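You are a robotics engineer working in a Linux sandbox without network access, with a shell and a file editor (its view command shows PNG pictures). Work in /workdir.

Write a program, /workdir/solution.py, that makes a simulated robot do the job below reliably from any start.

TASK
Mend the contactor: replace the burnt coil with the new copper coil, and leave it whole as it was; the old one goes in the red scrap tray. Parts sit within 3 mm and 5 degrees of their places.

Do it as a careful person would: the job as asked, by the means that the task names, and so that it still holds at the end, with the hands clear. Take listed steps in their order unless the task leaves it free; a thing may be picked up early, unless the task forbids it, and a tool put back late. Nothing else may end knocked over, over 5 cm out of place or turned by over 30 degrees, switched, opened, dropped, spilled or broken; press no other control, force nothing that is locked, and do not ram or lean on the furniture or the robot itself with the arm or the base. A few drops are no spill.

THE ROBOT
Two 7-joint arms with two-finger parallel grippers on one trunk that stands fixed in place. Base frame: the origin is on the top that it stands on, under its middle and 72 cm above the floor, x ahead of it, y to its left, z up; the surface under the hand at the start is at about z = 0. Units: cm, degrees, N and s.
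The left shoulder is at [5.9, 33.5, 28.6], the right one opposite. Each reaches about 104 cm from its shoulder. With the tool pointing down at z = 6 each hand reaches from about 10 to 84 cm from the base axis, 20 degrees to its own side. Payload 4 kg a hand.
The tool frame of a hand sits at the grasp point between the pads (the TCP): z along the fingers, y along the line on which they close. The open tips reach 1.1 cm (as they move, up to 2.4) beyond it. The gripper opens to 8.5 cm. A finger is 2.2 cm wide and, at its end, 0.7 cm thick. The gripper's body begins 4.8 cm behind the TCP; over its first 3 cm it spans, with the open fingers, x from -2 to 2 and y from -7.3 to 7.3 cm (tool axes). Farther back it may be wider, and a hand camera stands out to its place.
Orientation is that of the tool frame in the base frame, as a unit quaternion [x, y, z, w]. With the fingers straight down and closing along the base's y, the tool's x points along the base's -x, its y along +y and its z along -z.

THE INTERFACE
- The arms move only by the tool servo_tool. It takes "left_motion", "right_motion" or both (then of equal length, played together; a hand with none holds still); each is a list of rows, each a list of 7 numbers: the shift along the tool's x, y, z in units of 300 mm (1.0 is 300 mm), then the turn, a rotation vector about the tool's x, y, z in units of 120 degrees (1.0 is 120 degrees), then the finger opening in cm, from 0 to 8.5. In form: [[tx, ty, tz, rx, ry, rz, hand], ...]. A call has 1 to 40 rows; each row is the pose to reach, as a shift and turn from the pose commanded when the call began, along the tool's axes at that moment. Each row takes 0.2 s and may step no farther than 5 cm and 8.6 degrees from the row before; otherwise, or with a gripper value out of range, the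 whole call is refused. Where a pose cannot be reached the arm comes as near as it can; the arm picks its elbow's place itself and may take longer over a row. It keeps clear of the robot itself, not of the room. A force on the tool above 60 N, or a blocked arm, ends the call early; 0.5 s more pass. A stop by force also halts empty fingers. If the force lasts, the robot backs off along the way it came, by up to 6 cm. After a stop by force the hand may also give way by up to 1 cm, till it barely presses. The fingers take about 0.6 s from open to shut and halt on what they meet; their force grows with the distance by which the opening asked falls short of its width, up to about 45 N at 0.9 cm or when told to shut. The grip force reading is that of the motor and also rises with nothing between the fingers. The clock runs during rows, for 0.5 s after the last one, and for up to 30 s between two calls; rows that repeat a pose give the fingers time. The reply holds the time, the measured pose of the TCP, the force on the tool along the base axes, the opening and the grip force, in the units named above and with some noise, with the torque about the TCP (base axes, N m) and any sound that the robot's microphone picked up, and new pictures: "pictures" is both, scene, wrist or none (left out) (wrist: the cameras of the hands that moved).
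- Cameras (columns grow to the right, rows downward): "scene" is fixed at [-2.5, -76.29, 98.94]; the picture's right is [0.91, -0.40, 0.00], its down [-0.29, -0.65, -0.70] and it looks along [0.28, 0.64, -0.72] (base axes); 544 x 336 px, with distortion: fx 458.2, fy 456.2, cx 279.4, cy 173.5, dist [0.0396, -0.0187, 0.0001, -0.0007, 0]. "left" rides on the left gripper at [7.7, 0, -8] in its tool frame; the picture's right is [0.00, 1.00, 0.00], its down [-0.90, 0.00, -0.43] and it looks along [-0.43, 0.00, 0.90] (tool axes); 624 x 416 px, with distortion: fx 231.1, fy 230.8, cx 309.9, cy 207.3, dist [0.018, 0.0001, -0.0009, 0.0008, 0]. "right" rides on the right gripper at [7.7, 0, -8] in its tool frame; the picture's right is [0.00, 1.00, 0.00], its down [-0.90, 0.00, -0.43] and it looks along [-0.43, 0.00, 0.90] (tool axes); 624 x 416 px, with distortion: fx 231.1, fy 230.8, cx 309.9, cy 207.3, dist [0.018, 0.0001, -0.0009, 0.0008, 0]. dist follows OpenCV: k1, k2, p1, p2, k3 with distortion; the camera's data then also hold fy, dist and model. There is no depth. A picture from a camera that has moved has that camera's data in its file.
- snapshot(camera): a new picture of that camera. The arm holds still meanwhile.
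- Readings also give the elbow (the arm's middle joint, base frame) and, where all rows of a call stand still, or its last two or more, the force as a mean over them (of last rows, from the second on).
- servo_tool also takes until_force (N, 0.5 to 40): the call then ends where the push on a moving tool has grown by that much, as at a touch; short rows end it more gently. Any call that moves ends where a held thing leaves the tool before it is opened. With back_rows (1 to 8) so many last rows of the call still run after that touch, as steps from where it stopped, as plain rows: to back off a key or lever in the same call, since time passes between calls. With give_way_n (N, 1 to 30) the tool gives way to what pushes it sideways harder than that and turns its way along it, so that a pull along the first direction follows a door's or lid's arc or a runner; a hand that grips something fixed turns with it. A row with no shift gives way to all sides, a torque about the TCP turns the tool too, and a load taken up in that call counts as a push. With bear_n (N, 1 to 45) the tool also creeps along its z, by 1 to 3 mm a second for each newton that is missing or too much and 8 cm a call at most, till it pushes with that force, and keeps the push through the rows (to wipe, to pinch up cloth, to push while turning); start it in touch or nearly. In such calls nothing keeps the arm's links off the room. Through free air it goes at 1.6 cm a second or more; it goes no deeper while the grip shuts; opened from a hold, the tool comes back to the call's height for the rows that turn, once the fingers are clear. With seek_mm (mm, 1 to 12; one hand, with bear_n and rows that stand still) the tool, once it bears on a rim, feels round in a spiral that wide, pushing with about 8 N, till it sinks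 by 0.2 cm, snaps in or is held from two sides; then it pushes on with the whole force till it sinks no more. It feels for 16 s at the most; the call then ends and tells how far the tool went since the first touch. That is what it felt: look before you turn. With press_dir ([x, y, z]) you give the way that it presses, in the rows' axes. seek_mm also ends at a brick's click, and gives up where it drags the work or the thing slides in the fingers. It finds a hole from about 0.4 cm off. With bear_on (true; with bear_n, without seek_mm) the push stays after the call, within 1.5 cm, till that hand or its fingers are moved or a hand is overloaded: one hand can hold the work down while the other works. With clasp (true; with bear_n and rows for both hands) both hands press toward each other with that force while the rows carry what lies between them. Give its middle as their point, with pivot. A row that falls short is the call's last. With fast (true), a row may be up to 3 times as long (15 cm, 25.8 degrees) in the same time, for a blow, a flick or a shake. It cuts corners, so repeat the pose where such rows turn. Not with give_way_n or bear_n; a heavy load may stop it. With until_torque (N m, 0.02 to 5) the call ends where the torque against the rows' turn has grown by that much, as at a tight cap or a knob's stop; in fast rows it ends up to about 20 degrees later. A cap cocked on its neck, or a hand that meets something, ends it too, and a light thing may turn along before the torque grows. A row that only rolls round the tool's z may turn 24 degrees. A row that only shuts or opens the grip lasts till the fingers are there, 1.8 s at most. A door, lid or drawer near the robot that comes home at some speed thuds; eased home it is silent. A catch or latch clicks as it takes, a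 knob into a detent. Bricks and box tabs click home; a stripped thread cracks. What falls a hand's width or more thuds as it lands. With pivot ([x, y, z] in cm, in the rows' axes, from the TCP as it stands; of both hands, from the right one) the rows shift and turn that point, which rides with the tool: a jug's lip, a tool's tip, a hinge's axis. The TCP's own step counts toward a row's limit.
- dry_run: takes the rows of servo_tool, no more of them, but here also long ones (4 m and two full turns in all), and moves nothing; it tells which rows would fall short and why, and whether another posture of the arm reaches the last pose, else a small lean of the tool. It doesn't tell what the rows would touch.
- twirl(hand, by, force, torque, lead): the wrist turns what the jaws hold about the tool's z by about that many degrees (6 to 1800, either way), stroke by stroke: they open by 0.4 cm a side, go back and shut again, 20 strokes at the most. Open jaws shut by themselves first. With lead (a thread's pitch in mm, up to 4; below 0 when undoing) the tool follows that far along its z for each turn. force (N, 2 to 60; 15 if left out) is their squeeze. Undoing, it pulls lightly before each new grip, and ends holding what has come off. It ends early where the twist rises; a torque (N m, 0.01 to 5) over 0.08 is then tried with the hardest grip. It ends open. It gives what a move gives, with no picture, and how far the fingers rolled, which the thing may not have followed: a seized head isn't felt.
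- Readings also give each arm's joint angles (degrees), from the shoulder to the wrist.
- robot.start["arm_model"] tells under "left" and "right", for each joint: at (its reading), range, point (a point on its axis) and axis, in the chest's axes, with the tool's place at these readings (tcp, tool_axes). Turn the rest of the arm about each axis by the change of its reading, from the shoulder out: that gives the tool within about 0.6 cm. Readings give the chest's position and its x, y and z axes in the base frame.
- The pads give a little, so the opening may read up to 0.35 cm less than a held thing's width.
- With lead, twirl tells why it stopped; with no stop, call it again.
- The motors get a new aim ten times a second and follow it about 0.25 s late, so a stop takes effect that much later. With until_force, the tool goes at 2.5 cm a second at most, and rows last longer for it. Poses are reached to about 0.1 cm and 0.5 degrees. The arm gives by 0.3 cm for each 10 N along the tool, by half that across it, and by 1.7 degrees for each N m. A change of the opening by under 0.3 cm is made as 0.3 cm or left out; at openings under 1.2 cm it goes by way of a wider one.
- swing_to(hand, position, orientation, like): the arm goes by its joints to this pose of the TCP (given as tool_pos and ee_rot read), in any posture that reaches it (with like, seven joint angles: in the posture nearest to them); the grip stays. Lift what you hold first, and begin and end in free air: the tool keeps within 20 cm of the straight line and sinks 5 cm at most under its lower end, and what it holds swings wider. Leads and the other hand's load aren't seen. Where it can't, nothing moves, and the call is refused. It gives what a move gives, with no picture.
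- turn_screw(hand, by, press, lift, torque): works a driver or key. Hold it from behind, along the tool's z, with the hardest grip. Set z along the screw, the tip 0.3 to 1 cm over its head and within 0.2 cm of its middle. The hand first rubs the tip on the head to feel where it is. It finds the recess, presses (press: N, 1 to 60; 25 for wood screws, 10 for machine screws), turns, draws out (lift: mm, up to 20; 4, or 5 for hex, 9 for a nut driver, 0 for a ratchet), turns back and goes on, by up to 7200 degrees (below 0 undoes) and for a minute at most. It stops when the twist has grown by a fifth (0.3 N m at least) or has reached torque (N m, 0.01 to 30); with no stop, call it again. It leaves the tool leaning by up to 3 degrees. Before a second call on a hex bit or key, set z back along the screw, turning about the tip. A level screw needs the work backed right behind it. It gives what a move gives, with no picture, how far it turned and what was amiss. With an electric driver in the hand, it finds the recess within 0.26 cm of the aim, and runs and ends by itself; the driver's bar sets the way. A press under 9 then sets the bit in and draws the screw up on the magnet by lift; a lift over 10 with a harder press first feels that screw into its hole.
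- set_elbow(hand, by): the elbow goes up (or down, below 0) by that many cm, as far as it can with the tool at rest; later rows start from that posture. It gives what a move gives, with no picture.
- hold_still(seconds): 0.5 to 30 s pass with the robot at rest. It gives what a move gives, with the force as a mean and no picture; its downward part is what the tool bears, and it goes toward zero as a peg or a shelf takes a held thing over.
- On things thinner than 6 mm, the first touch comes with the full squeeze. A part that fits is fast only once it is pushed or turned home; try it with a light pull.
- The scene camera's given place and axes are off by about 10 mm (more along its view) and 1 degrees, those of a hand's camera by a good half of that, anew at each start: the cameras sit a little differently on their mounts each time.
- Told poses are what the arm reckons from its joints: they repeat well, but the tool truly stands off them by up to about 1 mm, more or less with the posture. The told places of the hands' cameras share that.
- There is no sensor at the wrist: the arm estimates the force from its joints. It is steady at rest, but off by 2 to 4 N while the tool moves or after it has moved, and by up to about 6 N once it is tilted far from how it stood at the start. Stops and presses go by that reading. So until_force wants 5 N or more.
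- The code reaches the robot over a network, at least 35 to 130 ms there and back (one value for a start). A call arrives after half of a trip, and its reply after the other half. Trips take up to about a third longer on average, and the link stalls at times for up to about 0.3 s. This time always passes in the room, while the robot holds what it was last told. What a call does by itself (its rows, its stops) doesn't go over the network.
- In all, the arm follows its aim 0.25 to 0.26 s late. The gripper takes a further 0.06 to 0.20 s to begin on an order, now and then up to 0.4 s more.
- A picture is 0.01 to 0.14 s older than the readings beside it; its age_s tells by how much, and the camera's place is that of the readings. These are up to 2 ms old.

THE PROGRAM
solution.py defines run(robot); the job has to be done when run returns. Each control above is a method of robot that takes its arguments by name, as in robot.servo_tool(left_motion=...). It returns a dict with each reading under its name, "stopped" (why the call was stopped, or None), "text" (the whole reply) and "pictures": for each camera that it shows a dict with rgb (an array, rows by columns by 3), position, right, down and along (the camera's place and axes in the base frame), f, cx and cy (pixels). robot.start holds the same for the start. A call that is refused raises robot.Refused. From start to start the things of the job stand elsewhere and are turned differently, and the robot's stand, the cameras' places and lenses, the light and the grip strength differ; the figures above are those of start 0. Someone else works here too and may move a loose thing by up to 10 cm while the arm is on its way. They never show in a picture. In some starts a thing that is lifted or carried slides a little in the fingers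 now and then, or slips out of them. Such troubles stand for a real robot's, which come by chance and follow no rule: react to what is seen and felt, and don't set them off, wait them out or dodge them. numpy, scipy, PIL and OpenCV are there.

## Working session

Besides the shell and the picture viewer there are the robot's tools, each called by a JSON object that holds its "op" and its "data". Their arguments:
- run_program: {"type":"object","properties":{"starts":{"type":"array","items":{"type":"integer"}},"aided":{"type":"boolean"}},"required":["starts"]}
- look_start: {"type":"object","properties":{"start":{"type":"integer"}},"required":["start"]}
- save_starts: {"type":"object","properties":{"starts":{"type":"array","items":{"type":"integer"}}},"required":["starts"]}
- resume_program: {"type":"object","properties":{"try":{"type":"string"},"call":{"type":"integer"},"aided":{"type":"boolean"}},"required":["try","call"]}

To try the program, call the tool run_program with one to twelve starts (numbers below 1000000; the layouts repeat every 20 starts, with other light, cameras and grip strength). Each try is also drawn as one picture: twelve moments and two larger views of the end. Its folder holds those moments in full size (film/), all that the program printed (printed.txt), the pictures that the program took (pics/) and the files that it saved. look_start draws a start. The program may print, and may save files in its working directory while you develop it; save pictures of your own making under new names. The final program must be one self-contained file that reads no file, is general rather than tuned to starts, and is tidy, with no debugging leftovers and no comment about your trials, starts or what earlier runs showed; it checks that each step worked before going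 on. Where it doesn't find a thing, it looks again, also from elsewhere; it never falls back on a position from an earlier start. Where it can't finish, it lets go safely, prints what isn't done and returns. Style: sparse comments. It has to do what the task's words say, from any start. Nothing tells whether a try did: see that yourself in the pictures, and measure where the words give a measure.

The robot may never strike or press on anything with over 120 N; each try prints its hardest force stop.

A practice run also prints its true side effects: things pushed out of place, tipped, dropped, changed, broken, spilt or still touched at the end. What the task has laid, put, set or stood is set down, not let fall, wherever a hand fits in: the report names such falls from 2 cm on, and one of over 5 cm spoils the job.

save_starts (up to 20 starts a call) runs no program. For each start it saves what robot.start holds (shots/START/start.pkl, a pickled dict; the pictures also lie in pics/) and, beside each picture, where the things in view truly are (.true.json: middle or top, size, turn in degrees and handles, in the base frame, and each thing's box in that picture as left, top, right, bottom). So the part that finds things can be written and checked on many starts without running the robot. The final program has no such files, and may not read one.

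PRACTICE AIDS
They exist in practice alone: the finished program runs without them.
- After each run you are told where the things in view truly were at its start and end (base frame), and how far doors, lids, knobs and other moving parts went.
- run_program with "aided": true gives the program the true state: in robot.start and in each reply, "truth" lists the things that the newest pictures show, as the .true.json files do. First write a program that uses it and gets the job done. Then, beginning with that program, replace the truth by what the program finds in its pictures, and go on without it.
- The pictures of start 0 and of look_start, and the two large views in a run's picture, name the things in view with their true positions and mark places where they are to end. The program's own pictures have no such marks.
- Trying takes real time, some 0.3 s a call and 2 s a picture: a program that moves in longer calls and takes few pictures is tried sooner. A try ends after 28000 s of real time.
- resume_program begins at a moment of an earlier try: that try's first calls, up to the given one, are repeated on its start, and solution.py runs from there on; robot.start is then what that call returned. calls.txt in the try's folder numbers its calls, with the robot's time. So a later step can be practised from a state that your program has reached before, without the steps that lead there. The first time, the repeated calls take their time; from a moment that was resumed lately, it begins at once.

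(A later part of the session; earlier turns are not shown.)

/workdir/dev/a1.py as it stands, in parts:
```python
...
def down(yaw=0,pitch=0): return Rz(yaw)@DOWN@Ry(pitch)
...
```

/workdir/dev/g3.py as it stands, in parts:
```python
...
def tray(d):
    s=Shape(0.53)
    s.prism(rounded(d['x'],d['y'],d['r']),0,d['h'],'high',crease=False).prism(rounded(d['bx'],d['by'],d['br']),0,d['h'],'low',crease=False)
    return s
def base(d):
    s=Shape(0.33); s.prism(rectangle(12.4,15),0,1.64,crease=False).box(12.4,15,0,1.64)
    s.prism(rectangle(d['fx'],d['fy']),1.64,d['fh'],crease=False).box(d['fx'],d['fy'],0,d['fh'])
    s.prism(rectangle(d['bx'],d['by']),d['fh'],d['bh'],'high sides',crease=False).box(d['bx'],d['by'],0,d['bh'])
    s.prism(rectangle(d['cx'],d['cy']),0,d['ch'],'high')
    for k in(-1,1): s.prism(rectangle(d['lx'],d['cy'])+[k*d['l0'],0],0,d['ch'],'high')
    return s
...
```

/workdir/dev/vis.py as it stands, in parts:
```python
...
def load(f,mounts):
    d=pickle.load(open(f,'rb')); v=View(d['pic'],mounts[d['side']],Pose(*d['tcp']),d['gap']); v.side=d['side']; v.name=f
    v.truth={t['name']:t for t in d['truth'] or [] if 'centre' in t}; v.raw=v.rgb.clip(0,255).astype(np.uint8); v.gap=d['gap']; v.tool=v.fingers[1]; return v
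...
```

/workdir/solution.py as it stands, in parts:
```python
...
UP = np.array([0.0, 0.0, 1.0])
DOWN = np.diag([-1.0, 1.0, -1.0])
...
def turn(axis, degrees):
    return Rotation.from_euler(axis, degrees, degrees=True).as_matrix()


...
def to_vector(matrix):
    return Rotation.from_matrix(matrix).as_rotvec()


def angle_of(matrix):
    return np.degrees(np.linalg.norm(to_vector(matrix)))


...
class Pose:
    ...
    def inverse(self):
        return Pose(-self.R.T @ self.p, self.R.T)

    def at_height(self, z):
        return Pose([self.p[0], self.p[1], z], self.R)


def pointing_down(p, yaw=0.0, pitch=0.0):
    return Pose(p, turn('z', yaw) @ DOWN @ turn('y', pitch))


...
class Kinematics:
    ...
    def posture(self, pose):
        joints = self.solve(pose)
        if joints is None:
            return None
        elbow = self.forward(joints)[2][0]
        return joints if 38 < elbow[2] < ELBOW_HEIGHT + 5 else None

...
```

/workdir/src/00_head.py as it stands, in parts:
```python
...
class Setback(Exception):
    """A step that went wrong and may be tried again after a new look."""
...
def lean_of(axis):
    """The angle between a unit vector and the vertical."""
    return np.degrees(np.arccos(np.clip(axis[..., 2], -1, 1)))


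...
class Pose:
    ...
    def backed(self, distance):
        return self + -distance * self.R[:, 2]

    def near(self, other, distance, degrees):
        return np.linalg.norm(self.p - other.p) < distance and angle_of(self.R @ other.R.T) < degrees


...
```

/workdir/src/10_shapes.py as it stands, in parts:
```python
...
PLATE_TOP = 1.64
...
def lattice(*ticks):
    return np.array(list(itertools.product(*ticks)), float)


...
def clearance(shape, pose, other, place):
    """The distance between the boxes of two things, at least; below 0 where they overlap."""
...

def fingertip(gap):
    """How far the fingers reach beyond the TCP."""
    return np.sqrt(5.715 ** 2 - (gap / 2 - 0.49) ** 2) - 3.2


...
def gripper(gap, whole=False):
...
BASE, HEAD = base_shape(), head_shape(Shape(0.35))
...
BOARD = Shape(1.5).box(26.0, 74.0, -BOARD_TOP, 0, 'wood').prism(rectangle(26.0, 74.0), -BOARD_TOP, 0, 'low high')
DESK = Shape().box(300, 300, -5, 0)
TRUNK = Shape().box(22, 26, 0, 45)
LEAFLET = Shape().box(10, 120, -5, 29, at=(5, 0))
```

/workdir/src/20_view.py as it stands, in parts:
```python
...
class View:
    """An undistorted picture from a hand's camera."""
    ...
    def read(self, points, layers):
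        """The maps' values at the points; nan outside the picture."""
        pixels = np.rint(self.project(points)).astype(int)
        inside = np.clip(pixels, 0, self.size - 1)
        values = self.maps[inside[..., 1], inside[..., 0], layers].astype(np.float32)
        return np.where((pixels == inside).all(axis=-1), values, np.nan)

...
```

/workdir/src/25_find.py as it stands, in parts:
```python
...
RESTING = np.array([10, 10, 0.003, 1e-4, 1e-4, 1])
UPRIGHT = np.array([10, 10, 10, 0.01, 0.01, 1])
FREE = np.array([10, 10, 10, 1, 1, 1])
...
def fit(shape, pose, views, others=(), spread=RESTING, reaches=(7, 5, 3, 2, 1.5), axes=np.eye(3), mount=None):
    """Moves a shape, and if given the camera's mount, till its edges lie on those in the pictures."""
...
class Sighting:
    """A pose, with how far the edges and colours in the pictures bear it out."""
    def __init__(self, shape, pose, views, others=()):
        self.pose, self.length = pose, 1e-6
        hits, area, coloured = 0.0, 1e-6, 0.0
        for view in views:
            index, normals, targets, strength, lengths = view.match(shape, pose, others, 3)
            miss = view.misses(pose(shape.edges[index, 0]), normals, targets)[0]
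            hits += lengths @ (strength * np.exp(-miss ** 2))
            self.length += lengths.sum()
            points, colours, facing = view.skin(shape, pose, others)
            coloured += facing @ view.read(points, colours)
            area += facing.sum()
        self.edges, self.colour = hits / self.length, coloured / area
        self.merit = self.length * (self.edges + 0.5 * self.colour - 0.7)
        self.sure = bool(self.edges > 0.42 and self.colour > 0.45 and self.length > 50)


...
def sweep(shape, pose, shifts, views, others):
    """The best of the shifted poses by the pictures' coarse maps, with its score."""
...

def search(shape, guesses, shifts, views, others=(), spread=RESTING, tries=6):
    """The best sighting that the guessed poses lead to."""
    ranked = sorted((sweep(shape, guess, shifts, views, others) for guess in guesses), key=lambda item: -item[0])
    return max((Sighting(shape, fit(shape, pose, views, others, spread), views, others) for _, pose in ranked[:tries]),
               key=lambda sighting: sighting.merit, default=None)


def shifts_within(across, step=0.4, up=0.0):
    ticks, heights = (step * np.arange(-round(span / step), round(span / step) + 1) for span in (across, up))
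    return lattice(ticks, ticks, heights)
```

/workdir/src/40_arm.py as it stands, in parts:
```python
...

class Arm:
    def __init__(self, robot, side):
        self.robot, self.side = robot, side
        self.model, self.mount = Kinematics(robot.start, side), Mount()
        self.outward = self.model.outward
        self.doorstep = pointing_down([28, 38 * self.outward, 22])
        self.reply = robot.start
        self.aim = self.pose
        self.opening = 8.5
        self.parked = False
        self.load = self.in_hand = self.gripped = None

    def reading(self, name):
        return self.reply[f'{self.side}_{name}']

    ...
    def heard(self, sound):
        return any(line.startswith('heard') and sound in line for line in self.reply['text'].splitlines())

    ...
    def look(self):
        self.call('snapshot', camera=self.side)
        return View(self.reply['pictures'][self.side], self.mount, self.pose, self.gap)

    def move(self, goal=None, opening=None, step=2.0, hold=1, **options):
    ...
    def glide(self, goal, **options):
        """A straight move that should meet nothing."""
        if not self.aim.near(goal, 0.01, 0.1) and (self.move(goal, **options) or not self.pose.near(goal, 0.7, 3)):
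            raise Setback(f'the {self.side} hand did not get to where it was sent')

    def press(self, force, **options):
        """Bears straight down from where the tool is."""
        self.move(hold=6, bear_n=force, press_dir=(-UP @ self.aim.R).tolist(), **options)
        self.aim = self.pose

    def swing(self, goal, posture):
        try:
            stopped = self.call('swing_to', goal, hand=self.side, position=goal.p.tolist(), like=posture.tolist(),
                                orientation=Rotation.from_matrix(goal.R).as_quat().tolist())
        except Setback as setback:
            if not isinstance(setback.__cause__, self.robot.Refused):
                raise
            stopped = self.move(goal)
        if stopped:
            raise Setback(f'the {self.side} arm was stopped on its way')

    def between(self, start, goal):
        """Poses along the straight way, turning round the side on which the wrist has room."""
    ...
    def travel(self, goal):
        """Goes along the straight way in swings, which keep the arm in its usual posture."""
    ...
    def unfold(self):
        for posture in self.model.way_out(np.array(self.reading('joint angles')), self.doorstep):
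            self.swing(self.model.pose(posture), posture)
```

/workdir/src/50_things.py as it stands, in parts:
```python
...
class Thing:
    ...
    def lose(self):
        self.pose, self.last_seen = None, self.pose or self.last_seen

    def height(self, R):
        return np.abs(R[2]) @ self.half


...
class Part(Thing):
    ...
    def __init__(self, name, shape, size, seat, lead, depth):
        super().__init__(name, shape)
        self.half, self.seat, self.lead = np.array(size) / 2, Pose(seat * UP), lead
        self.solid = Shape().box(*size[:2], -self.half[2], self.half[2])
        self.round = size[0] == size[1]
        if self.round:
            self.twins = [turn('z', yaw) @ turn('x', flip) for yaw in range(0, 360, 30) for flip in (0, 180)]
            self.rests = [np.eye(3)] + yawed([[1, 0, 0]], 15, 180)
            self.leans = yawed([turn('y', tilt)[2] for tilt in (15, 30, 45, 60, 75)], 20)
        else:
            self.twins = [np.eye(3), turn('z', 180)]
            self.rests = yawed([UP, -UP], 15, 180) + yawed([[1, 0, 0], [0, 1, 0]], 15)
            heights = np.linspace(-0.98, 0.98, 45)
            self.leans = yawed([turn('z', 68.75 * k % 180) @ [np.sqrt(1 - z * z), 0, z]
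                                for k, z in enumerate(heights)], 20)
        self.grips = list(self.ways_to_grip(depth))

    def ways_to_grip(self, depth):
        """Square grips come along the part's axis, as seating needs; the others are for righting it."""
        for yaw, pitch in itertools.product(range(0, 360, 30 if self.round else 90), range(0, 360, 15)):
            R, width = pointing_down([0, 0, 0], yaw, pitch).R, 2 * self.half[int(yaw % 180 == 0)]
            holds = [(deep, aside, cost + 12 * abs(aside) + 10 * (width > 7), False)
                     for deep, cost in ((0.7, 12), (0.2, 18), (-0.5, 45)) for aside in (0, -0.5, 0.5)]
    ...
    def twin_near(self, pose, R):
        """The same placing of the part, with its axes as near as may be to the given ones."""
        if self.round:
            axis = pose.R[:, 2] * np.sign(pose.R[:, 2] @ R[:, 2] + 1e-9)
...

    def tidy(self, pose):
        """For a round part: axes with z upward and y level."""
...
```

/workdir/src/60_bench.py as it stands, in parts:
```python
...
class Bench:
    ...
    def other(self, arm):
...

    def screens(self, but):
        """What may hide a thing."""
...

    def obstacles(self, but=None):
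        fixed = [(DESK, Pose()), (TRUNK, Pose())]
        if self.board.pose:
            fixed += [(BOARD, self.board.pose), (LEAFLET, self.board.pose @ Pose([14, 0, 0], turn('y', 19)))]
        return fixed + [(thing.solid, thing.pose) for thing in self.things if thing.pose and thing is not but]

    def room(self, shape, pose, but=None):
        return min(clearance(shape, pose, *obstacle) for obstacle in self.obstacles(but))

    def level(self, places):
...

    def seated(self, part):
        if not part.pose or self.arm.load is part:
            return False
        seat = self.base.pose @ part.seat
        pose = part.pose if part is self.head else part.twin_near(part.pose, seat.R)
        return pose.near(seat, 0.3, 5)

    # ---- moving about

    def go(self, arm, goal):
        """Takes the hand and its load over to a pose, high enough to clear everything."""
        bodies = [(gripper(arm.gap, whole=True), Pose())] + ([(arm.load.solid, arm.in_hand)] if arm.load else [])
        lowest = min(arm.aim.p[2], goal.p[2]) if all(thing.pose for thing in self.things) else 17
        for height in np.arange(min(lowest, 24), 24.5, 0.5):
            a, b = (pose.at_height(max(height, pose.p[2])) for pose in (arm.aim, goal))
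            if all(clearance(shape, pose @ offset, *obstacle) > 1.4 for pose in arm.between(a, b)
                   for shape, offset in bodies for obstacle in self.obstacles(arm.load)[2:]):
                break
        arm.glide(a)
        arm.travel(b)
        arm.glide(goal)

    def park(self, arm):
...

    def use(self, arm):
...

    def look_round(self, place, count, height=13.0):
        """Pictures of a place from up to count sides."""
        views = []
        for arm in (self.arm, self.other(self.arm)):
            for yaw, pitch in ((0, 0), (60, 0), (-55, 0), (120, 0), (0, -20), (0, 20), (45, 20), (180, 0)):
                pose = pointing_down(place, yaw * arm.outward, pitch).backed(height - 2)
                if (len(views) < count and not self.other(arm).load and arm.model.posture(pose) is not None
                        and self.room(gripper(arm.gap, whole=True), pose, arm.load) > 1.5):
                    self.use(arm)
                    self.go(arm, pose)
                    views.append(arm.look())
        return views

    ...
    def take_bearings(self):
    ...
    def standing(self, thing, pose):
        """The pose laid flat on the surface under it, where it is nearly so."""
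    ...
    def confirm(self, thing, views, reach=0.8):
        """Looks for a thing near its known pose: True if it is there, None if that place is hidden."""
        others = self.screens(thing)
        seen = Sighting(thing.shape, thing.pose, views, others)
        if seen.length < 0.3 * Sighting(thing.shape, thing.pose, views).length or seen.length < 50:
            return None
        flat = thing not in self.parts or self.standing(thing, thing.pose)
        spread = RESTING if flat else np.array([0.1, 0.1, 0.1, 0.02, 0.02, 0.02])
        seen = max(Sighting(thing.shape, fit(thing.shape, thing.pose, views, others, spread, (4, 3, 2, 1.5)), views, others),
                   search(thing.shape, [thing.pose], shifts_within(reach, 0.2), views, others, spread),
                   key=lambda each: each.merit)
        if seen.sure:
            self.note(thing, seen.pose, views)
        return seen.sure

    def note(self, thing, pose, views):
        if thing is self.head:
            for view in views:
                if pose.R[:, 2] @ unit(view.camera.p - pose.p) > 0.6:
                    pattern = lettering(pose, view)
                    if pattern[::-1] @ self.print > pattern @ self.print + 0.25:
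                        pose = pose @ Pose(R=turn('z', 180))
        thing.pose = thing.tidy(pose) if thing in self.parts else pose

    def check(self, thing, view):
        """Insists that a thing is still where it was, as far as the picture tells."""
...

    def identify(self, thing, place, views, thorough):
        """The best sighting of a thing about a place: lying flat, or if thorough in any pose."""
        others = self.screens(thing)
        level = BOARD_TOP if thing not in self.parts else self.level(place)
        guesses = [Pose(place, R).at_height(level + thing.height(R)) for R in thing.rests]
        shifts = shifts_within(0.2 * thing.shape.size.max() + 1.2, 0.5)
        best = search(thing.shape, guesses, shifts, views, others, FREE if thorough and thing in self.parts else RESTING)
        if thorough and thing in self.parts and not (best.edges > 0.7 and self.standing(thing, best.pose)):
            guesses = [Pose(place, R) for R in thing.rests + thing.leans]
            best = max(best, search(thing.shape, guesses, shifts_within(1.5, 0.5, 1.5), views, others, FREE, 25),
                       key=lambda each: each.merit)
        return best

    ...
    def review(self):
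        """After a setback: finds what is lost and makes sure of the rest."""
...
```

View /workdir/v/a.png

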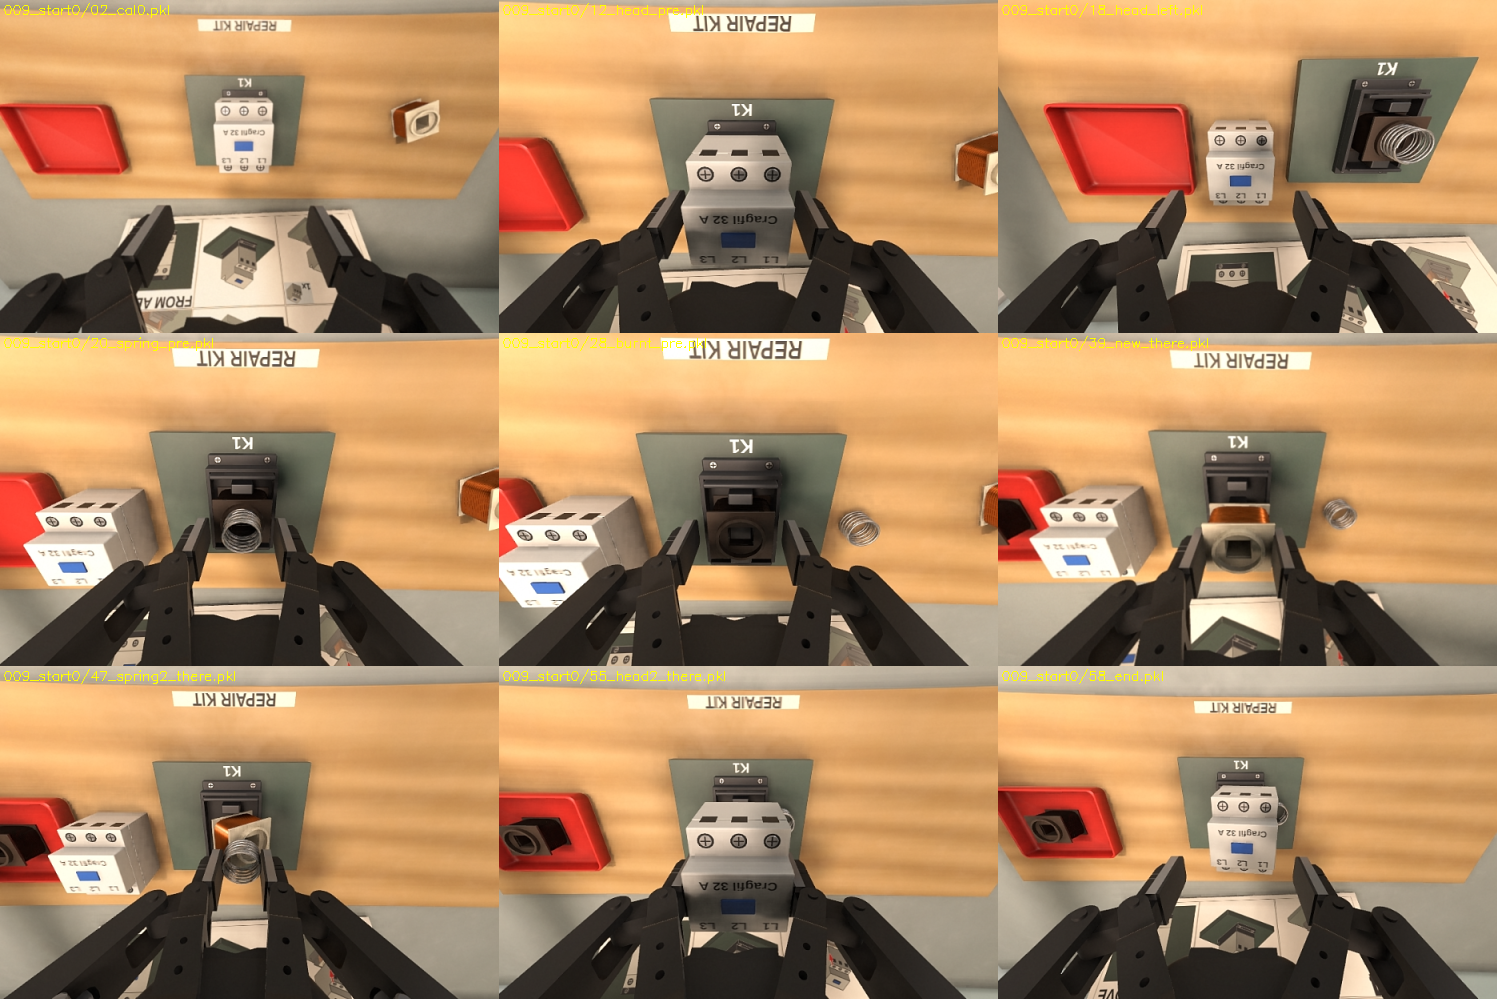

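```bash
cd /workdir && cp -r src src_bak1 && python - <<'E'
import re
def sub(f,a,b):
    s=open(f).read(); assert s.count(a)==1,(f,a,s.count(a)); open(f,'w').write(s.replace(a,b))
sub('src/10_shapes.py','''def fingertip(gap):''','''def underside(shape, pose):
    """The height of a thing's lowest corner."""
    return pose.p[2] + (shape.boxes * pose.R[2]).min(axis=1).sum(axis=1).min()


def fingertip(gap):''')
sub('src/25_find.py','''        self.sure = bool(self.edges > 0.42 and self.colour > 0.45 and self.length > 50)''',
'''        self.sure = bool(self.edges > 0.42 and self.colour > (0.45 if shape.opaque else 0.12) and self.length > 50)''')
sub('src/25_find.py','''def search(shape, guesses, shifts, views, others=(), spread=RESTING, tries=6):
    """The best sighting that the guessed poses lead to."""
    ranked = sorted((sweep(shape, guess, shifts, views, others) for guess in guesses), key=lambda item: -item[0])
    return max((Sighting(shape, fit(shape, pose, views, others, spread), views, others) for _, pose in ranked[:tries]),
               key=lambda sighting: sighting.merit, default=None)
''','''def refine(shape, pose, views, others=(), spread=RESTING, **options):
    return Sighting(shape, fit(shape, pose, views, others, spread, **options), views, others)


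def best_of(*sightings):
    return max(sightings, key=lambda sighting: sighting.merit)


def search(shape, guesses, shifts, views, others=(), spread=RESTING, tries=6, **options):
    """The best sighting that the guessed poses lead to."""
    ranked = sorted((sweep(shape, guess, shifts, views, others) for guess in guesses), key=lambda item: -item[0])
    return best_of(*(refine(shape, pose, views, others, spread, **options) for _, pose in ranked[:tries]))
''')
sub('src/40_arm.py','''        self.load = self.in_hand = self.gripped = None
''','''        self.hold = self.load = self.in_hand = self.gripped = None
''')
sub('src/40_arm.py','''    def swing(self, goal, posture):''','''    def let_go(self):
        self.load = None
        self.move(opening=self.hold.opening, hold=2)
        self.move(self.aim.backed(APPROACH), until_force=15)
        self.hold = None

    def swing(self, goal, posture):''')
sub('src/40_arm.py','''class Arm:
''','''APPROACH = 6.5


class Arm:
''')
sub('src/50_things.py','''        self.grips = list(self.ways_to_grip(depth))
''','''        self.grips = list(self.ways_to_grip(depth))
        self.stances = [R @ twin for R in self.rests for twin in self.twins]

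    def tipped(self, R):
        lean = lean_of(R[:, 2])
        return min(lean, 180 - lean) if self.round else lean
''')
sub('src/60_bench.py','''    def obstacles(self, but=None):
        fixed = [(DESK, Pose()), (TRUNK, Pose())]
        if self.board.pose:
            fixed += [(BOARD, self.board.pose), (LEAFLET, self.board.pose @ Pose([14, 0, 0], turn('y', 19)))]
        return fixed + [(thing.solid, thing.pose) for thing in self.things if thing.pose and thing is not but]

    def room(self, shape, pose, but=None):
        return min(clearance(shape, pose, *obstacle) for obstacle in self.obstacles(but))
''','''    def obstacles(self, but):
        solids = [(thing.solid, thing.pose) for thing in self.things if thing.pose and thing is not but]
        if self.board.pose:
            solids += [(BOARD, self.board.pose), (LEAFLET, self.board.pose @ Pose([14, 0, 0], turn('y', 19)))]
        return solids + [(DESK, Pose()), (TRUNK, Pose())]

    def clear(self, shape, pose, margin, but=None):
        return all(clearance(shape, pose, *obstacle) > margin for obstacle in self.obstacles(but))
''')
sub('src/60_bench.py','''        return pose.near(seat, 0.3, 5)
''','''        return pose.near(seat, 0.3, 5)

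    def resting_on(self, part, thing):
        """Whether a part that is not in the hand has its middle over the thing."""
        inside = np.abs(thing.pose.inverse()(part.pose.p)) < thing.shape.size / 2 - 0.5
        return self.arm.load is not part and bool(inside[:2].all())
''')
sub('src/60_bench.py','''            if all(clearance(shape, pose @ offset, *obstacle) > 1.4 for pose in arm.between(a, b)
                   for shape, offset in bodies for obstacle in self.obstacles(arm.load)[2:]):
                break
''','''            if all(clearance(shape, pose @ offset, *obstacle) > 1.4 for pose in arm.between(a, b)
                   for shape, offset in bodies for obstacle in self.obstacles(arm.load)[:-1]):
                break
''')
sub('src/60_bench.py','''self.room(gripper(arm.gap, whole=True), pose, arm.load) > 1.5):''','''self.clear(gripper(arm.gap, whole=True), pose, 1.5, arm.load)):''')
sub('src/60_bench.py','''        seen = max(Sighting(thing.shape, fit(thing.shape, thing.pose, views, others, spread, (4, 3, 2, 1.5)), views, others),
                   search(thing.shape, [thing.pose], shifts_within(reach, 0.2), views, others, spread),
                   key=lambda each: each.merit)
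''','''        seen = best_of(refine(thing.shape, thing.pose, views, others, spread, reaches=(4, 3, 2, 1.5)),
                       search(thing.shape, [thing.pose], shifts_within(reach, 0.2), views, others, spread))
''')
sub('src/60_bench.py','''            best = max(best, search(thing.shape, guesses, shifts_within(1.5, 0.5, 1.5), views, others, FREE, 25),
                       key=lambda each: each.merit)
''','''            best = best_of(best, search(thing.shape, guesses, shifts_within(1.5, 0.5, 1.5), views, others, FREE, 25))
''')
sub('src/60_bench.py','''        thing.pose = thing.tidy(pose) if thing in self.parts else pose
''','''        if thing is self.base:
            thing.pose = before = thing.pose or thing.last_seen
            if pose.R[:, 0] @ before.R[:, 0] < 0:
                pose = pose @ Pose(R=turn('z', 180))
            for part in filter(self.seated, self.parts):
                part.pose = pose @ before.inverse() @ part.pose
        thing.pose = thing.tidy(pose) if thing in self.parts else pose
''')
sub('src/60_bench.py','''    def identify(self, thing''','''    def check_load(self, view):
        """Sees how the held part sits between the fingers, in which it may have slid or swung."""
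        arm, part = self.arm, self.arm.load
        tool = arm.pose
        spread = np.array([0.5, 0.05, 0.5, 0.01, 0.01 if part.round else 0.1, 0.01])
        seen = refine(part.shape, part.pose, [view], (), spread, axes=tool.R)
        swung = [tool @ Pose(arm.in_hand.p, turn('y', pitch) @ arm.in_hand.R) for pitch in range(-30, 31, 6)]
        slid = search(part.shape, swung, shifts_within(1.4, 0.2)[:, [0, 2, 1]] @ tool.R.T, [view], (), spread, axes=tool.R)
        if slid.edges > seen.edges + 0.08 and slid.merit > seen.merit:
            seen = slid
        if seen.sure:
            part.pose, arm.in_hand = seen.pose, tool.inverse() @ seen.pose

    def identify(self, thing''')
E
cat > src/65_plan.py <<'E'


# ---------------------------------------------------------------- choosing grips and places

Hold = collections.namedtuple('Hold', 'arm grip opening')
Goal = collections.namedtuple('Goal', 'kind places stances')


class Planner:
    def __init__(self, bench):
        self.bench = bench

    def seat(self, part):
        seat = self.bench.base.pose @ part.seat
        twins = part.twins[:1] if part is self.bench.head else part.twins
        return [Goal('seat', [(0, seat.p - part.half[2] * UP)], [seat.R @ twin for twin in twins])]

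    def scrap(self, part):
        return [Goal('scrap', [(abs(y), self.bench.tray.pose([0, y, 0.4])) for y in (0, -2, 2)], part.stances)]

    def aside(self, part):
        """Free places on the board near the contactor; upright is best, then lying, then upside down."""
        bench, places = self.bench, []
        for place in bench.board.pose(lattice(np.arange(-7, 7.1, 1.0), np.arange(-32, 32.1, 0.5), [0])):
            pose = Pose(place + part.half[2] * UP, bench.base.pose.R)
            rooms = {thing: clearance(part.solid, pose, thing.solid, thing.pose)
                     for thing in bench.things if thing is not part}
            if min(rooms.values()) > 2.2:
                crowding = sum(max((7 if thing in bench.parts else 3) - room, 0) for thing, room in rooms.items())
                places.append((np.linalg.norm(place - bench.base.pose.p) + 3 * crowding, place))
        spots = []
        for cost, place in sorted(places, key=lambda item: item[0]):
            if len(spots) < 6 and all(np.linalg.norm(place - spot) > 4 for _, spot in spots):
                spots.append((cost, place))
        return [Goal('aside', spots, [R for R in part.stances if abs(part.tipped(R) - tipped) < 1])
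                for tipped in (0, 90, 180)]

    @staticmethod
    def effort(arm, tool):
        stretch = np.linalg.norm((tool.p - arm.model.shoulder)[:2])
        return lean_of(-tool.R[:, 2]) + 0.1 * angle_of(tool.R @ DOWN) + max(stretch - 60, 0)

    def workable(self, hold, tool, part):
        """Whether the hand can come along its fingers to a pose, and open and shut there."""
        states = [(hold.grip.width, tool), (hold.opening, tool), (hold.opening, tool.backed(3))]
        return (all(self.bench.clear(gripper(gap, whole=True), pose, 0.2, part) for gap, pose in states)
                and all(hold.arm.model.posture(pose) is not None for pose in (tool, tool.backed(APPROACH))))

    def landings(self, hold, part, in_hand, goal):
        """Poses in which the held part might be put down at the goal, the easiest first."""
        if goal.kind == 'seat' and not hold.grip.square:
            return []
        grip, hand = in_hand.inverse(), gripper(hold.grip.width, whole=True)
        stances = [Pose(part.height(R) * UP, R) for R in goal.stances]
        costs = [(cost + self.effort(hold.arm, stance @ grip + place) + 0.1 * angle_of(stance.R @ part.pose.R.T),
                  stance + place)
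                 for stance in stances if underside(hand, stance @ grip) > 0.2 for cost, place in goal.places]
        return [pose for _, pose in sorted(costs, key=lambda item: item[0])[:60]]

    def landing(self, hold, part, in_hand, goal):
        for pose in self.landings(hold, part, in_hand, goal):
            free = goal.kind != 'aside' or all(clearance(part.solid, pose, thing.solid, thing.pose) > 1.5
                                               for thing in self.bench.things if thing is not part)
            if free and self.workable(hold, pose @ in_hand.inverse(), part):
                return pose
        return None

    def hold_for(self, part, goals):
        """The easiest way to take a part that allows it to be put down at the first possible goal."""
        bench, options = self.bench, []
        latched = part is bench.head and bench.seated(part)
        for grip, arm in itertools.product(part.grips, bench.arms):
            tool = part.pose @ grip.tool
            if underside(gripper(grip.width, whole=True), tool) > 0.2:
                cost = grip.cost + self.effort(arm, tool) + 10 * (arm is not bench.arm)
                if latched and grip.square and not self.foothold(bench.other(arm), tool):
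                    cost += 100
                options += [(cost + extra, Hold(arm, grip, min(grip.width + play, 8.5)))
                            for play, extra in ((1.8, 0), (0.8, 10))]
        holds = [hold for _, hold in sorted(options, key=lambda item: item[0])]
        takes = functools.cache(lambda hold: self.workable(hold, part.pose @ hold.grip.tool, part))
        for goal, hold in itertools.product(goals, holds):
            if (hold.grip.square or goal.kind != 'seat' and not latched) and takes(hold):
                if self.landing(hold, part, hold.grip.tool.inverse(), goal):
                    return hold
        raise Setback(f'no hand can get at the {part.name}')

    def foothold(self, helper, tool):
        """A pose in which the shut fingers of one hand bear on the base plate, clear of the other at tool."""
        bench, hand, puller = self.bench, gripper(0.0, whole=True), gripper(6.0, whole=True)
        for aside, lean, yaw in itertools.product((4.4, 5.2, 6.0), (30, 24, 36, 18), (90, 70, 110)):
            tip = bench.base.pose([0, aside * helper.outward, PLATE_TOP + 0.5 + 1.1 * np.sin(np.radians(lean))])
            pose = pointing_down(tip, -yaw * helper.outward, -lean).backed(fingertip(0))
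            way = [pose, pose.backed(5), *helper.between(helper.doorstep, pose.backed(10))]
            if (all(bench.clear(hand, each, 0.3) and clearance(hand, each, puller, tool) > 0.8 for each in way)
                    and all(helper.model.posture(each) is not None for each in (pose, pose.backed(10)))):
                return pose
        return None
E
cat > src/70_job.py <<'E'


# ---------------------------------------------------------------- the job

MOST_SETBACKS = 14
MOST_MOVES = 30


class Repair:
    def __init__(self, robot):
        self.bench = bench = Bench(robot)
        self.planner = Planner(bench)
        self.stack = [bench.new, bench.spring, bench.head]

    def fitted(self):
        return list(itertools.takewhile(self.bench.seated, self.stack))

    def next_move(self):
        """The part to move now and where it may go, best first; None when all is done."""
        bench, planner, fitted = self.bench, self.planner, self.fitted()
        loose = [part for part in self.stack if part not in fitted]
        in_the_way = [part for part in loose[::-1] if bench.in_the_way(part)]
        if in_the_way:
            part, goals = in_the_way[0], []
        elif not bench.resting_on(bench.old, bench.tray):
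            part, goals = bench.old, planner.scrap(bench.old)
        elif loose:
            part, goals = loose[0], planner.seat(loose[0])
        else:
            return None
        if bench.arm.load not in (None, part):
            part, goals = bench.arm.load, []
        return part, goals + planner.aside(part)

    # ---- taking a part

    def take(self, part, goals):
        bench, hold = self.bench, self.planner.hold_for(part, goals)
        arm, axes = hold.arm, part.pose.R

        def sighted():
            bench.check(part, arm.look())
            return part.twin_near(part.pose, axes) @ hold.grip.tool

        bench.use(arm)
        bench.go(arm, (part.pose @ hold.grip.tool).backed(APPROACH))
        arm.move(opening=hold.opening)
        tool, arm.hold = sighted(), hold
        arm.glide(tool.backed(APPROACH))
        if not arm.feel(tool, 10, step=1.0):
            raise Setback(f'the hand met something on its way to the {part.name}')
        tool = sighted()
        if not arm.aim.near(tool, 0.4, 8):
            raise Setback(f'the {part.name} has moved')
        arm.glide(tool)
        arm.move(opening=hold.grip.width - 0.35 if part.round else 0, hold=3)
        if abs(arm.gap - hold.grip.width) > 0.3:
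            raise Setback(f'the fingers missed the {part.name}')
        held = arm.pose.inverse() @ part.pose
        arm.in_hand = Pose(held.p * [1, 0, 1], part.twin_near(hold.grip.tool.inverse(), held.R).R)
        arm.load, arm.gripped = part, arm.gap
        if not arm.feel(arm.aim + (part.lead + 0.3) * UP, 10, step=0.3):
            self.pull_off(arm, part)

    def pull_off(self, arm, part):
        """Pulls a part out of its seat while the other hand holds the base down."""
        helper, start = self.bench.other(arm), arm.pose
        foothold = self.planner.foothold(helper, start)
        try:
            if foothold:
                helper.travel(helper.doorstep)
                helper.move(opening=0)
                helper.travel(foothold.backed(10))
                helper.glide(foothold)
                helper.press(30, bear_on=True)
            arm.move(start + (part.lead + 0.6) * UP, step=0.15)
            if arm.pose.p[2] < start.p[2] + part.lead:
                arm.move(start)
                arm.let_go()
                raise Setback(f'the {part.name} does not come off')
        finally:
            if foothold:
                helper.move(helper.pose + 1.0 * UP, step=0.5)
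                helper.move(helper.aim.backed(10))
                helper.travel(helper.doorstep)
                helper.move(opening=8.5)
                self.bench.park(helper)

    # ---- putting it down

    def put(self, part, goals):
        bench, arm = self.bench, self.bench.arm
        arm.glide(arm.aim + 1.5 * UP)
        view = arm.look()
        bench.check_load(view)
        for thing in (bench.base, *self.fitted()):
            bench.check(thing, view)
        for goal in goals:
            pose = self.planner.landing(arm.hold, part, arm.in_hand, goal)
            if pose:
                break
        else:
            raise Setback(f'there is no place for the {part.name}')
        if goal.kind == 'seat':
            self.insert(arm, part, bench.base.pose.inverse() @ pose)
        else:
            self.set_down(arm, part, pose, bench.tray if goal.kind == 'scrap' else None)
        arm.let_go()
        bench.inspect(part, arm.look())

    def set_down(self, arm, part, pose, tray):
        bench = self.bench
        bench.go(arm, pose @ arm.in_hand.inverse() + 3.5 * UP)
        view = arm.look()
        bench.check_load(view)
        if tray:
            bench.check(tray, view)
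        tool = pose @ arm.in_hand.inverse()
        arm.glide(tool + 3.0 * UP)
        if arm.feel(tool + 0.8 * UP, 8, step=1.0):
            arm.move(tool + -1.0 * UP, step=0.25, until_force=6)
        if abs(part.pose.p[2] - pose.p[2]) > 0.45:
            raise Setback(f'the {part.name} did not come to rest at the height of its place')
        part.pose = bench.standing(part, part.pose.at_height(pose.p[2])) or part.pose

    def insert(self, arm, part, seat):
        """Lines the part up with its seat on the base, both seen in one picture, and pushes it home."""
        bench = self.bench
        tool = bench.base.pose @ seat @ arm.in_hand.inverse()
        bench.go(arm, tool + (part.lead + 1.6) * UP)
        for rise in (0.6, 0.3):
            view = arm.look()
            bench.check_load(view)
            for thing in (bench.base, *self.fitted()):
                bench.check(thing, view)
            home = fit(BASE, bench.base.pose, [view], bench.screens(bench.base), UPRIGHT, (3, 2, 1.5)) @ seat
            tool = home @ arm.in_hand.inverse()
            arm.glide(tool + (part.lead + rise) * UP, step=0.5)

        def push():
            force = 40 if part is bench.head else 6
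            arm.move(arm.aim.at_height(tool.p[2] - 0.8 - 0.03 * force), step=0.2, until_force=force)
            return arm.heard('snap') or part.pose.p[2] < home.p[2] + 0.22

        if not push():
            arm.move(arm.pose + 0.1 * UP)
            arm.press(45 if part is bench.head else 8, seek_mm=4)
            if not (arm.heard('snap') or part.pose.p[2] < home.p[2] + 0.22 or push()):
                raise Setback(f'the {part.name} does not go home')
        arm.move(arm.pose)
        part.pose = bench.base.pose @ seat

    # ---- the whole

    def withdraw(self):
        arm = self.bench.arm
        arm.call('hold_still', seconds=1.0)
        if arm.hold and not arm.load:
            arm.let_go()
        elif arm.load:
            arm.move(arm.pose + 3.0 * UP, step=0.5, until_force=15)

    def work(self):
        bench, setbacks, reviewed = self.bench, 0, True
        for arm in bench.arms:
            arm.unfold()
        for _ in range(MOST_MOVES):
            try:
                if not bench.board.pose:
                    bench.take_bearings()
                elif not reviewed:
                    self.withdraw()
                    bench.review()
                reviewed = True
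                move = self.next_move()
                if not move:
                    bench.review()
                    if not self.next_move():
                        return
                elif bench.arm.load:
                    self.put(*move)
                else:
                    self.take(*move)
            except Setback as setback:
                print(f'Setback: {setback}.')
                setbacks, reviewed = setbacks + 1, False
                if setbacks > MOST_SETBACKS:
                    return

    def finish(self):
        for arm in self.bench.arms:
            self.bench.park(arm)


def run(robot):
    repair = Repair(robot)
    repair.work()
    repair.finish()
E
python - <<'E'
def sub(f,a,b):
    s=open(f).read(); assert s.count(a)==1,(f,a,s.count(a)); open(f,'w').write(s.replace(a,b))
import os; os.chdir('/workdir')
sub('src/40_arm.py','''    def press(self, force''','''    def feel(self, goal, force, step):
        """A straight move that gives up at a touch; tells whether it got there."""
        stopped = self.move(goal, step=step, until_force=force)
        return not stopped and self.pose.near(goal, 0.25, 3)

    def press(self, force''')
sub('src/60_bench.py','''    # ---- moving about
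''','''    def in_the_way(self, part):
        """Whether a part lies on or against the contactor's body."""
        return self.arm.load is not part and clearance(part.solid, part.pose, HEAD, self.base.pose @ self.head.seat) < 0.3

    # ---- moving about
''')
sub('src/60_bench.py','''    def check_load(self, view):''','''    def inspect(self, part, view):
        """Insists that a part which was let go lies as it was put."""
        others = self.screens(part)
        seen = refine(part.shape, part.pose, [view], others, np.array([0.3, 0.3, 0.3, 0.05, 0.05, 0.1]))
        if not seen.sure or not seen.pose.near(part.pose, 0.45, 8):
            part.lose()
            raise Setback(f'the {part.name} did not stay as it was put')
        self.check(part, view)

    def check_load(self, view):''')
E
cat > dev/wrap.py <<'E'


# ======================= DEV WRAPPER =======================
import pickle, builtins, time as _time, traceback
np.set_printoptions(suppress=True,precision=2,linewidth=200)
KNOWN={}; N=[0]; LAST=[None]; T0=_time.process_time()
NAMES={'head':'contactor head','spring':'return spring','burnt coil':'burnt coil','new coil':'new copper coil','contactor base':'contactor base','scrap tray':'red scrap tray'}
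def log(*a): open('log.txt','a').write(' '.join(map(str,a))+'\n')
def print(*a):
    log('!!!!',*a); builtins.print(*a)
def ypr(R): return Rotation.from_matrix(R).as_euler('ZYX',degrees=True).round(1)
def _truth(r):
    for x in r.get('truth') or []:
        if 'centre' in x and x['name'] in NAMES.values():
            k=(x['centre'],x['yaw'],x['tilt'])
            if KNOWN.get(x['name'])!=k: log('      TRUTH',x['name'],*k)
            KNOWN[x['name']]=k
_call=Arm.call
def call(s,control,goal=None,**a):
    try: return _call(s,control,goal,**a)
    finally:
        r=s.reply
        if r is not LAST[0]:
            LAST[0]=r
            ex=[l for l in r['text'].split('\n') if not l.startswith(('left','right','chest','clock','stops so'))]
            o={k:v for k,v in a.items() if k in('until_force','bear_n','seek_mm','bear_on')}
            if control!='snapshot':
                log('t=%.0f cpu=%.0f'%(r['clock'],_time.process_time()-T0),s.side[0],control[:5],o or '','p',s.pose.p,'ypr',ypr(s.pose.R@DOWN),'err',(s.pose.p-goal.p) if goal else '','F',s.reading('contact_force'),'gap',s.gap,'elb',s.reading('elbow')[2],ex or '')
            _truth(r)
        else: log('REFUSED?',control,traceback.format_exc()[-300:])
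Arm.call=call
_look=Arm.look
BENCH=[None]
def look(s):
    v=_look(s); N[0]+=1; v.n=N[0]; b=BENCH[0]
    log('   LOOK',N[0],s.side)
    pickle.dump(dict(pic=s.reply['pictures'][s.side],tcp=(s.pose.p,s.pose.R),truth=s.reply.get('truth'),gap=s.gap,side=s.side,mount=s.mount.error,
        known={t.name:(t.pose.p,t.pose.R) for t in b.things+[b.board] if t.pose},load=s.load and s.load.name),open('%03d.pkl'%N[0],'wb'))
    return v
Arm.look=look
_init=Bench.__init__
def init(s,robot): _init(s,robot); BENCH[0]=s
Bench.__init__=init
def vs(t):
    if not t.pose: return 'lost'
    k=KNOWN.get(NAMES.get(t.name))
    return '%s ypr %s'%(t.pose.p,ypr(t.pose.R))+(' d %s'%(t.pose.p-k[0]) if k else '')
_best=best_of; SEEN=[None]
def best_of(*a): SEEN[0]=_best(*a); return SEEN[0]
_refine=refine; REF=[]
def refine(*a,**k): r=_refine(*a,**k); REF.append(r); return r
def sg(s): return 'e%.2f c%.2f L%.0f'%(s.edges,s.colour,s.length) if s else '-'
def wrap(cls,name,pre=None,post=None):
    f=getattr(cls,name)
    def g(s,*a,**k):
        if pre: pre(s,*a,**k)
        n=len(REF); SEEN[0]=None; r=None
        try: r=f(s,*a,**k); return r
        finally:
            if post: post(s,r,REF[n:],*a,**k)
    setattr(cls,name,g)
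wrap(Bench,'confirm',post=lambda s,r,R,t,v,*a:log('   confirm',t.name,r,sg(SEEN[0]),vs(t)))
wrap(Bench,'inspect',post=lambda s,r,R,t,v:log('   inspect',t.name,sg(R[0]),R[0].pose.p,ypr(R[0].pose.R)))
wrap(Bench,'identify',post=lambda s,r,R,t,p,*a:log('   identify',t.name,p,sg(r),r and r.pose.p,r and ypr(r.pose.R)))
wrap(Bench,'check_load',post=lambda s,r,R,v:log('   load',s.arm.load.name,sg(R[0]),'slid',sg(SEEN[0]),'in hand',s.arm.in_hand.p,np.degrees(to_vector(s.arm.in_hand.R@s.arm.load.twin_near(s.arm.hold.grip.tool.inverse(),s.arm.in_hand.R).R.T)),vs(s.arm.load)))
wrap(Bench,'find',pre=lambda s,t,*a:log('== FIND',t.name),post=lambda s,r,R,t,*a:log('   found',t.name,vs(t)))
wrap(Bench,'review',pre=lambda s:log('== REVIEW'))
wrap(Bench,'calibrate',post=lambda s,r,R,a,p:log('   mount',a.side,a.mount.error[:3],np.degrees(a.mount.error[3:]),r and r[0].p))
wrap(Planner,'hold_for',post=lambda s,r,R,p,g:r and log('   hold',r.arm.side,r.grip.width,r.grip.square,r.opening,ypr((p.pose@r.grip.tool).R@DOWN)))
wrap(Repair,'take',pre=lambda s,p,g:log('== TAKE',p.name,g[0].kind))
wrap(Repair,'put',pre=lambda s,p,g:log('== PUT',p.name,g[0].kind))
wrap(Repair,'pull_off',pre=lambda s,a,p:log('== PULL',p.name))
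_run=run
def run(robot):
    _truth(robot.start)
    try: _run(robot)
    except Exception: log(traceback.format_exc()); raise
    log('END cpu %.0f'%(_time.process_time()-T0))
E
cat > dev/build.sh <<'E'
#!/bin/bash
cd /workdir; cat src/*.py > solution.py
for f in "$@"; do cat dev/$f.py >> solution.py; done
python -c "import ast;ast.parse(open('solution.py').read())" && python -m pyflakes solution.py 2>/dev/null | head
E
chmod +x dev/build.sh; dev/build.sh wrap; python -c "
import time;t=time.time()
exec(open('solution.py').read());import builtins;builtins.print(time.time()-t)"
```

```text
0.8070766925811768
```

```bash
cd /workdir && ls shots | head -30 | tr '\n' ' '; cat > dev/p1.py <<'E'
import sys,pickle,os,time,json,glob
exec(''.join(open('/workdir/src/'+f).read() for f in sorted(os.listdir('/workdir/src'))))
np.set_printoptions(suppress=True,precision=1,linewidth=200)
def ypr(R): return Rotation.from_matrix(R).as_euler('ZYX',degrees=True).round(0)
class Rb: pass
def scene(n):
    rb=Rb(); rb.start=pickle.load(open(f'shots/{n}/start.pkl','rb'))
    T={}
    for f in glob.glob(f'shots/{n}/pics/*.true.json'):
        d=json.load(open(f)); d=d if isinstance(d,list) else d.get('things',d)
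        for t in d:
            if 'centre' in t: T[t['name']]=t
    J=Repair(rb); b=J.bench
    c=np.array((T.get('contactor base') or T['contactor head'])['centre']); b.base.pose=Pose(c).at_height(.9); b.board.pose=b.base.pose+[.5,0,0]; b.tray.pose=b.base.pose+[2.5,-25,0]
    for p in (b.head,b.spring,b.old): p.pose=b.base.pose@p.seat
    t=T['new copper coil']; b.new.pose=Pose(t['centre'],turn('z',t['yaw']+90))
    return J
def play(J,tag=''):
    b=J.bench; out=[]
    for k in range(12):
        t=time.time(); m=J.next_move()
        if not m: break
        part,goals=m; h=J.planner.hold_for(part,goals); b.arm=h.arm; tool=part.pose@h.grip.tool; fh=''
        if part is b.head and b.seated(part):
            f=J.planner.foothold(b.other(h.arm),tool); fh=' FOOT %s %s'%(f.p-b.base.pose.p,ypr(f.R@DOWN)) if f else ' NOFOOT'
        for g in goals:
            P=J.planner.landing(h,part,h.grip.tool.inverse(),g)
            if P: break
        part.pose=part.tidy(P)
        out.append('%s:%s%s y%d p%d>%s %s y%d p%d%s (%.0fs)'%(part.name[:3],h.arm.side[0],'' if h.grip.square else '*',*ypr(tool.R@DOWN)[:2],g.kind[:3],(P.p-b.base.pose.p)[:2] if g.kind!='seat' else '',*ypr((P@h.grip.tool).R@DOWN)[:2],fh,time.time()-t))
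    print(tag,b.base.pose.p[:2],' | '.join(out))
if __name__=='__main__':
  for n in sys.argv[1:]:
    try: J=scene(n)
    except KeyError as e: print(n,'no truth',e); continue
    print('new at',J.bench.new.pose.p-J.bench.base.pose.p,end=' '); play(J,n)
E
python dev/p1.py 0 1 2 3
```

```text
0 1 10 11 12 13 14 15 16 17 18 19 2 3 4 5 6 7 8 9 new at [-0.6 23.2  1.6] 0 [35.3  0. ] hea:r y0 p0>asi [ -0.5 -13. ] y0 p0 FOOT [0.  6.7 4.8] [-90. -36.  -0.] (1s) | spr:r y0 p0>asi [-0.5 12. ] y0 p0 (1s) | bur:r y0 p0>scr [  2.5 -25. ] y0 p0 (1s) | new:r y-66 p0>sea  y0 p0 (1s) | spr:r y0 p0>sea  y0 p0 (1s) | hea:r y0 p0>sea  y0 p0 (1s)
new at [-7.9 13.3  1.6] 1 [35.3  5. ] hea:r y0 p0>asi [ -0.5 -13. ] y0 p0 FOOT [0.5 6.6 4.8] [-110.  -36.    0.] (1s) | spr:r y0 p0>asi [ 3.5 12. ] y0 p0 (1s) | bur:r y0 p0>scr [  2.5 -25. ] y0 p0 (1s) | new:r y-55 p0>sea  y0 p0 (1s) | spr:r y0 p0>sea  y0 p0 (1s) | hea:r y0 p0>sea  y0 p0 (1s)
new at [-2.8 25.9  1.6] 2 [25.3  0. ] hea:r y0 p0>asi [-0.5 13. ] y0 p0 FOOT [0.5 6.6 4.8] [-110.  -36.    0.] (2s) | spr:r y0 p0>asi [ -0.5 -12. ] y0 p0 (1s) | bur:r y0 p0>scr [  2.5 -23. ] y0 p0 (1s) | new:r y32 p0>sea  y0 p0 (1s) | spr:r y0 p0>sea  y0 p0 (1s) | hea:r y0 p0>sea  y0 p0 (1s)
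new at [-3.1 13.5  1.6] 3 [30.3  5. ] hea:r y0 p0>asi [ -0.5 -13. ] y0 p0 FOOT [0.5 6.6 4.8] [-110.  -36.    0.] (1s) | spr:r y0 p0>asi [ 7.5 12. ] y0 p0 (1s) | bur:r y0 p0>scr [  2.5 -25. ] y0 p0 (1s) | new:r y40 p0>sea  y0 p0 (1s) | spr:r y0 p0>sea  y0 p0 (1s) | hea:r y0 p0>sea  y0 p0 (1s)
```

{"op": "run_program", "data": {"starts": [60], "aided": true}}

```text
start 60: the program crashed; ended at 18 s after 9 calls; force stops 0; side effects: none; picture: runs/011_start60/film.png
truly, at the start (base frame, cm): new copper coil middle [34.7, 23.2, 2.5], turned 24.0 degrees; contactor head middle [35.3, 0.0, 8.0], turned -90.0 degrees; red scrap tray top [37.8, -25.0, 1.3], turned -90.0 degrees; contactor leaflet middle [62.1, -0.6, 13.3], turned -87.0 degrees; red scrap tray middle [37.8, -25.0, 2.0], turned -90.0 degrees; contactor base middle [35.3, 0.0, 3.3], turned -90.0 degrees; repair kit board middle [35.8, 0.0, 0.5], turned -90.0 degrees
truly, at the end (base frame, cm): new copper coil middle [34.7, 23.2, 2.5], turned 24.0 degrees; contactor head middle [35.3, 0.0, 8.0], turned -90.0 degrees; red scrap tray top [37.8, -25.0, 1.3], turned -90.0 degrees; red scrap tray middle [37.8, -25.0, 2.0], turned -90.0 degrees; contactor base middle [35.3, 0.0, 3.3], turned -90.0 degrees; repair kit board middle [35.8, 0.0, 0.5], turned -90.0 degrees; contactor leaflet middle [62.1, -0.6, 13.3], turned -87.0 degrees
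Traceback (most recent call last):
  File "solution.py", line 1472, in run
    try: _run(robot)
         ~~~~^^^^^^^
  File "solution.py", line 1395, in run
    repair.work()
    ~~~~~~~~~~~^^
  File "solution.py", line 1368, in work
    bench.take_bearings()
    ~~~~~~~~~~~~~~~~~~~^^
  File "solution.py", line 967, in take_bearings
    pose, views = self.find_contactor(), []
                  ~~~~~~~~~~~~~~~~~~~^^
  File "solution.py", line 941, in find_contactor
    seen = search(CONTACTOR, guesses, shifts_within(3.75, 0.75), [arm.look()], spread=UPRIGHT)
                                                                  ~~~~~~~~^^
  File "solution.py", line 1431, in look
    v=_look(s); N[0]+=1; v.n=N[0]; b=BENCH[0]
  File "solution.py", line 666, in look
    return View(self.reply['pictures'][self.side], self.mount, self.pose, self.gap)
                                                               ^^^^^^^^^
  File "solution.py", line 637, in pose
    return Pose(self.reading('tool_pos'), Rotation.from_quat(self.reading('ee_rot')).as_matrix())
                ~~~~~~~~~~~~^^^^^^^^^^^^
  File "solution.py", line 633, in reading
    return self.reply[f'{self.side}_{name}']
           ~~~~~~~~~~^^^^^^^^^^^^^^^^^^^^^^^
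KeyError: 'right_tool_pos'
```

```bash
cd /workdir && python - <<'E'
def sub(f,a,b):
    s=open(f).read(); assert s.count(a)==1,(f,a,s.count(a)); open(f,'w').write(s.replace(a,b))
sub('src/40_arm.py','''        self.call('snapshot', camera=self.side)
        return View(self.reply['pictures'][self.side], self.mount, self.pose, self.gap)
''','''        picture = self.robot.snapshot(camera=self.side)['pictures'][self.side]
        return View(picture, self.mount, self.pose, self.gap)
''')
sub('dev/wrap.py','''dict(pic=s.reply['pictures'][s.side],tcp=(s.pose.p,s.pose.R),truth=s.reply.get('truth')''','''dict(pic=SNAP[0]['pictures'][s.side],tcp=(s.pose.p,s.pose.R),truth=SNAP[0].get('truth')''')
sub('dev/wrap.py','''    _truth(robot.start)
''','''    _truth(robot.start)
    _snap=robot.snapshot
    def snap(**k):
        SNAP[0]=_snap(**k); _truth(SNAP[0])
        if not N[0]: log('snapkeys',list(SNAP[0]),SNAP[0].get('text'))
        return SNAP[0]
    robot.snapshot=snap
''')
sub('dev/wrap.py','''BENCH=[None]
''','''BENCH=[None]; SNAP=[None]
''')
E
dev/build.sh wrap
```

```text
(no output)
```

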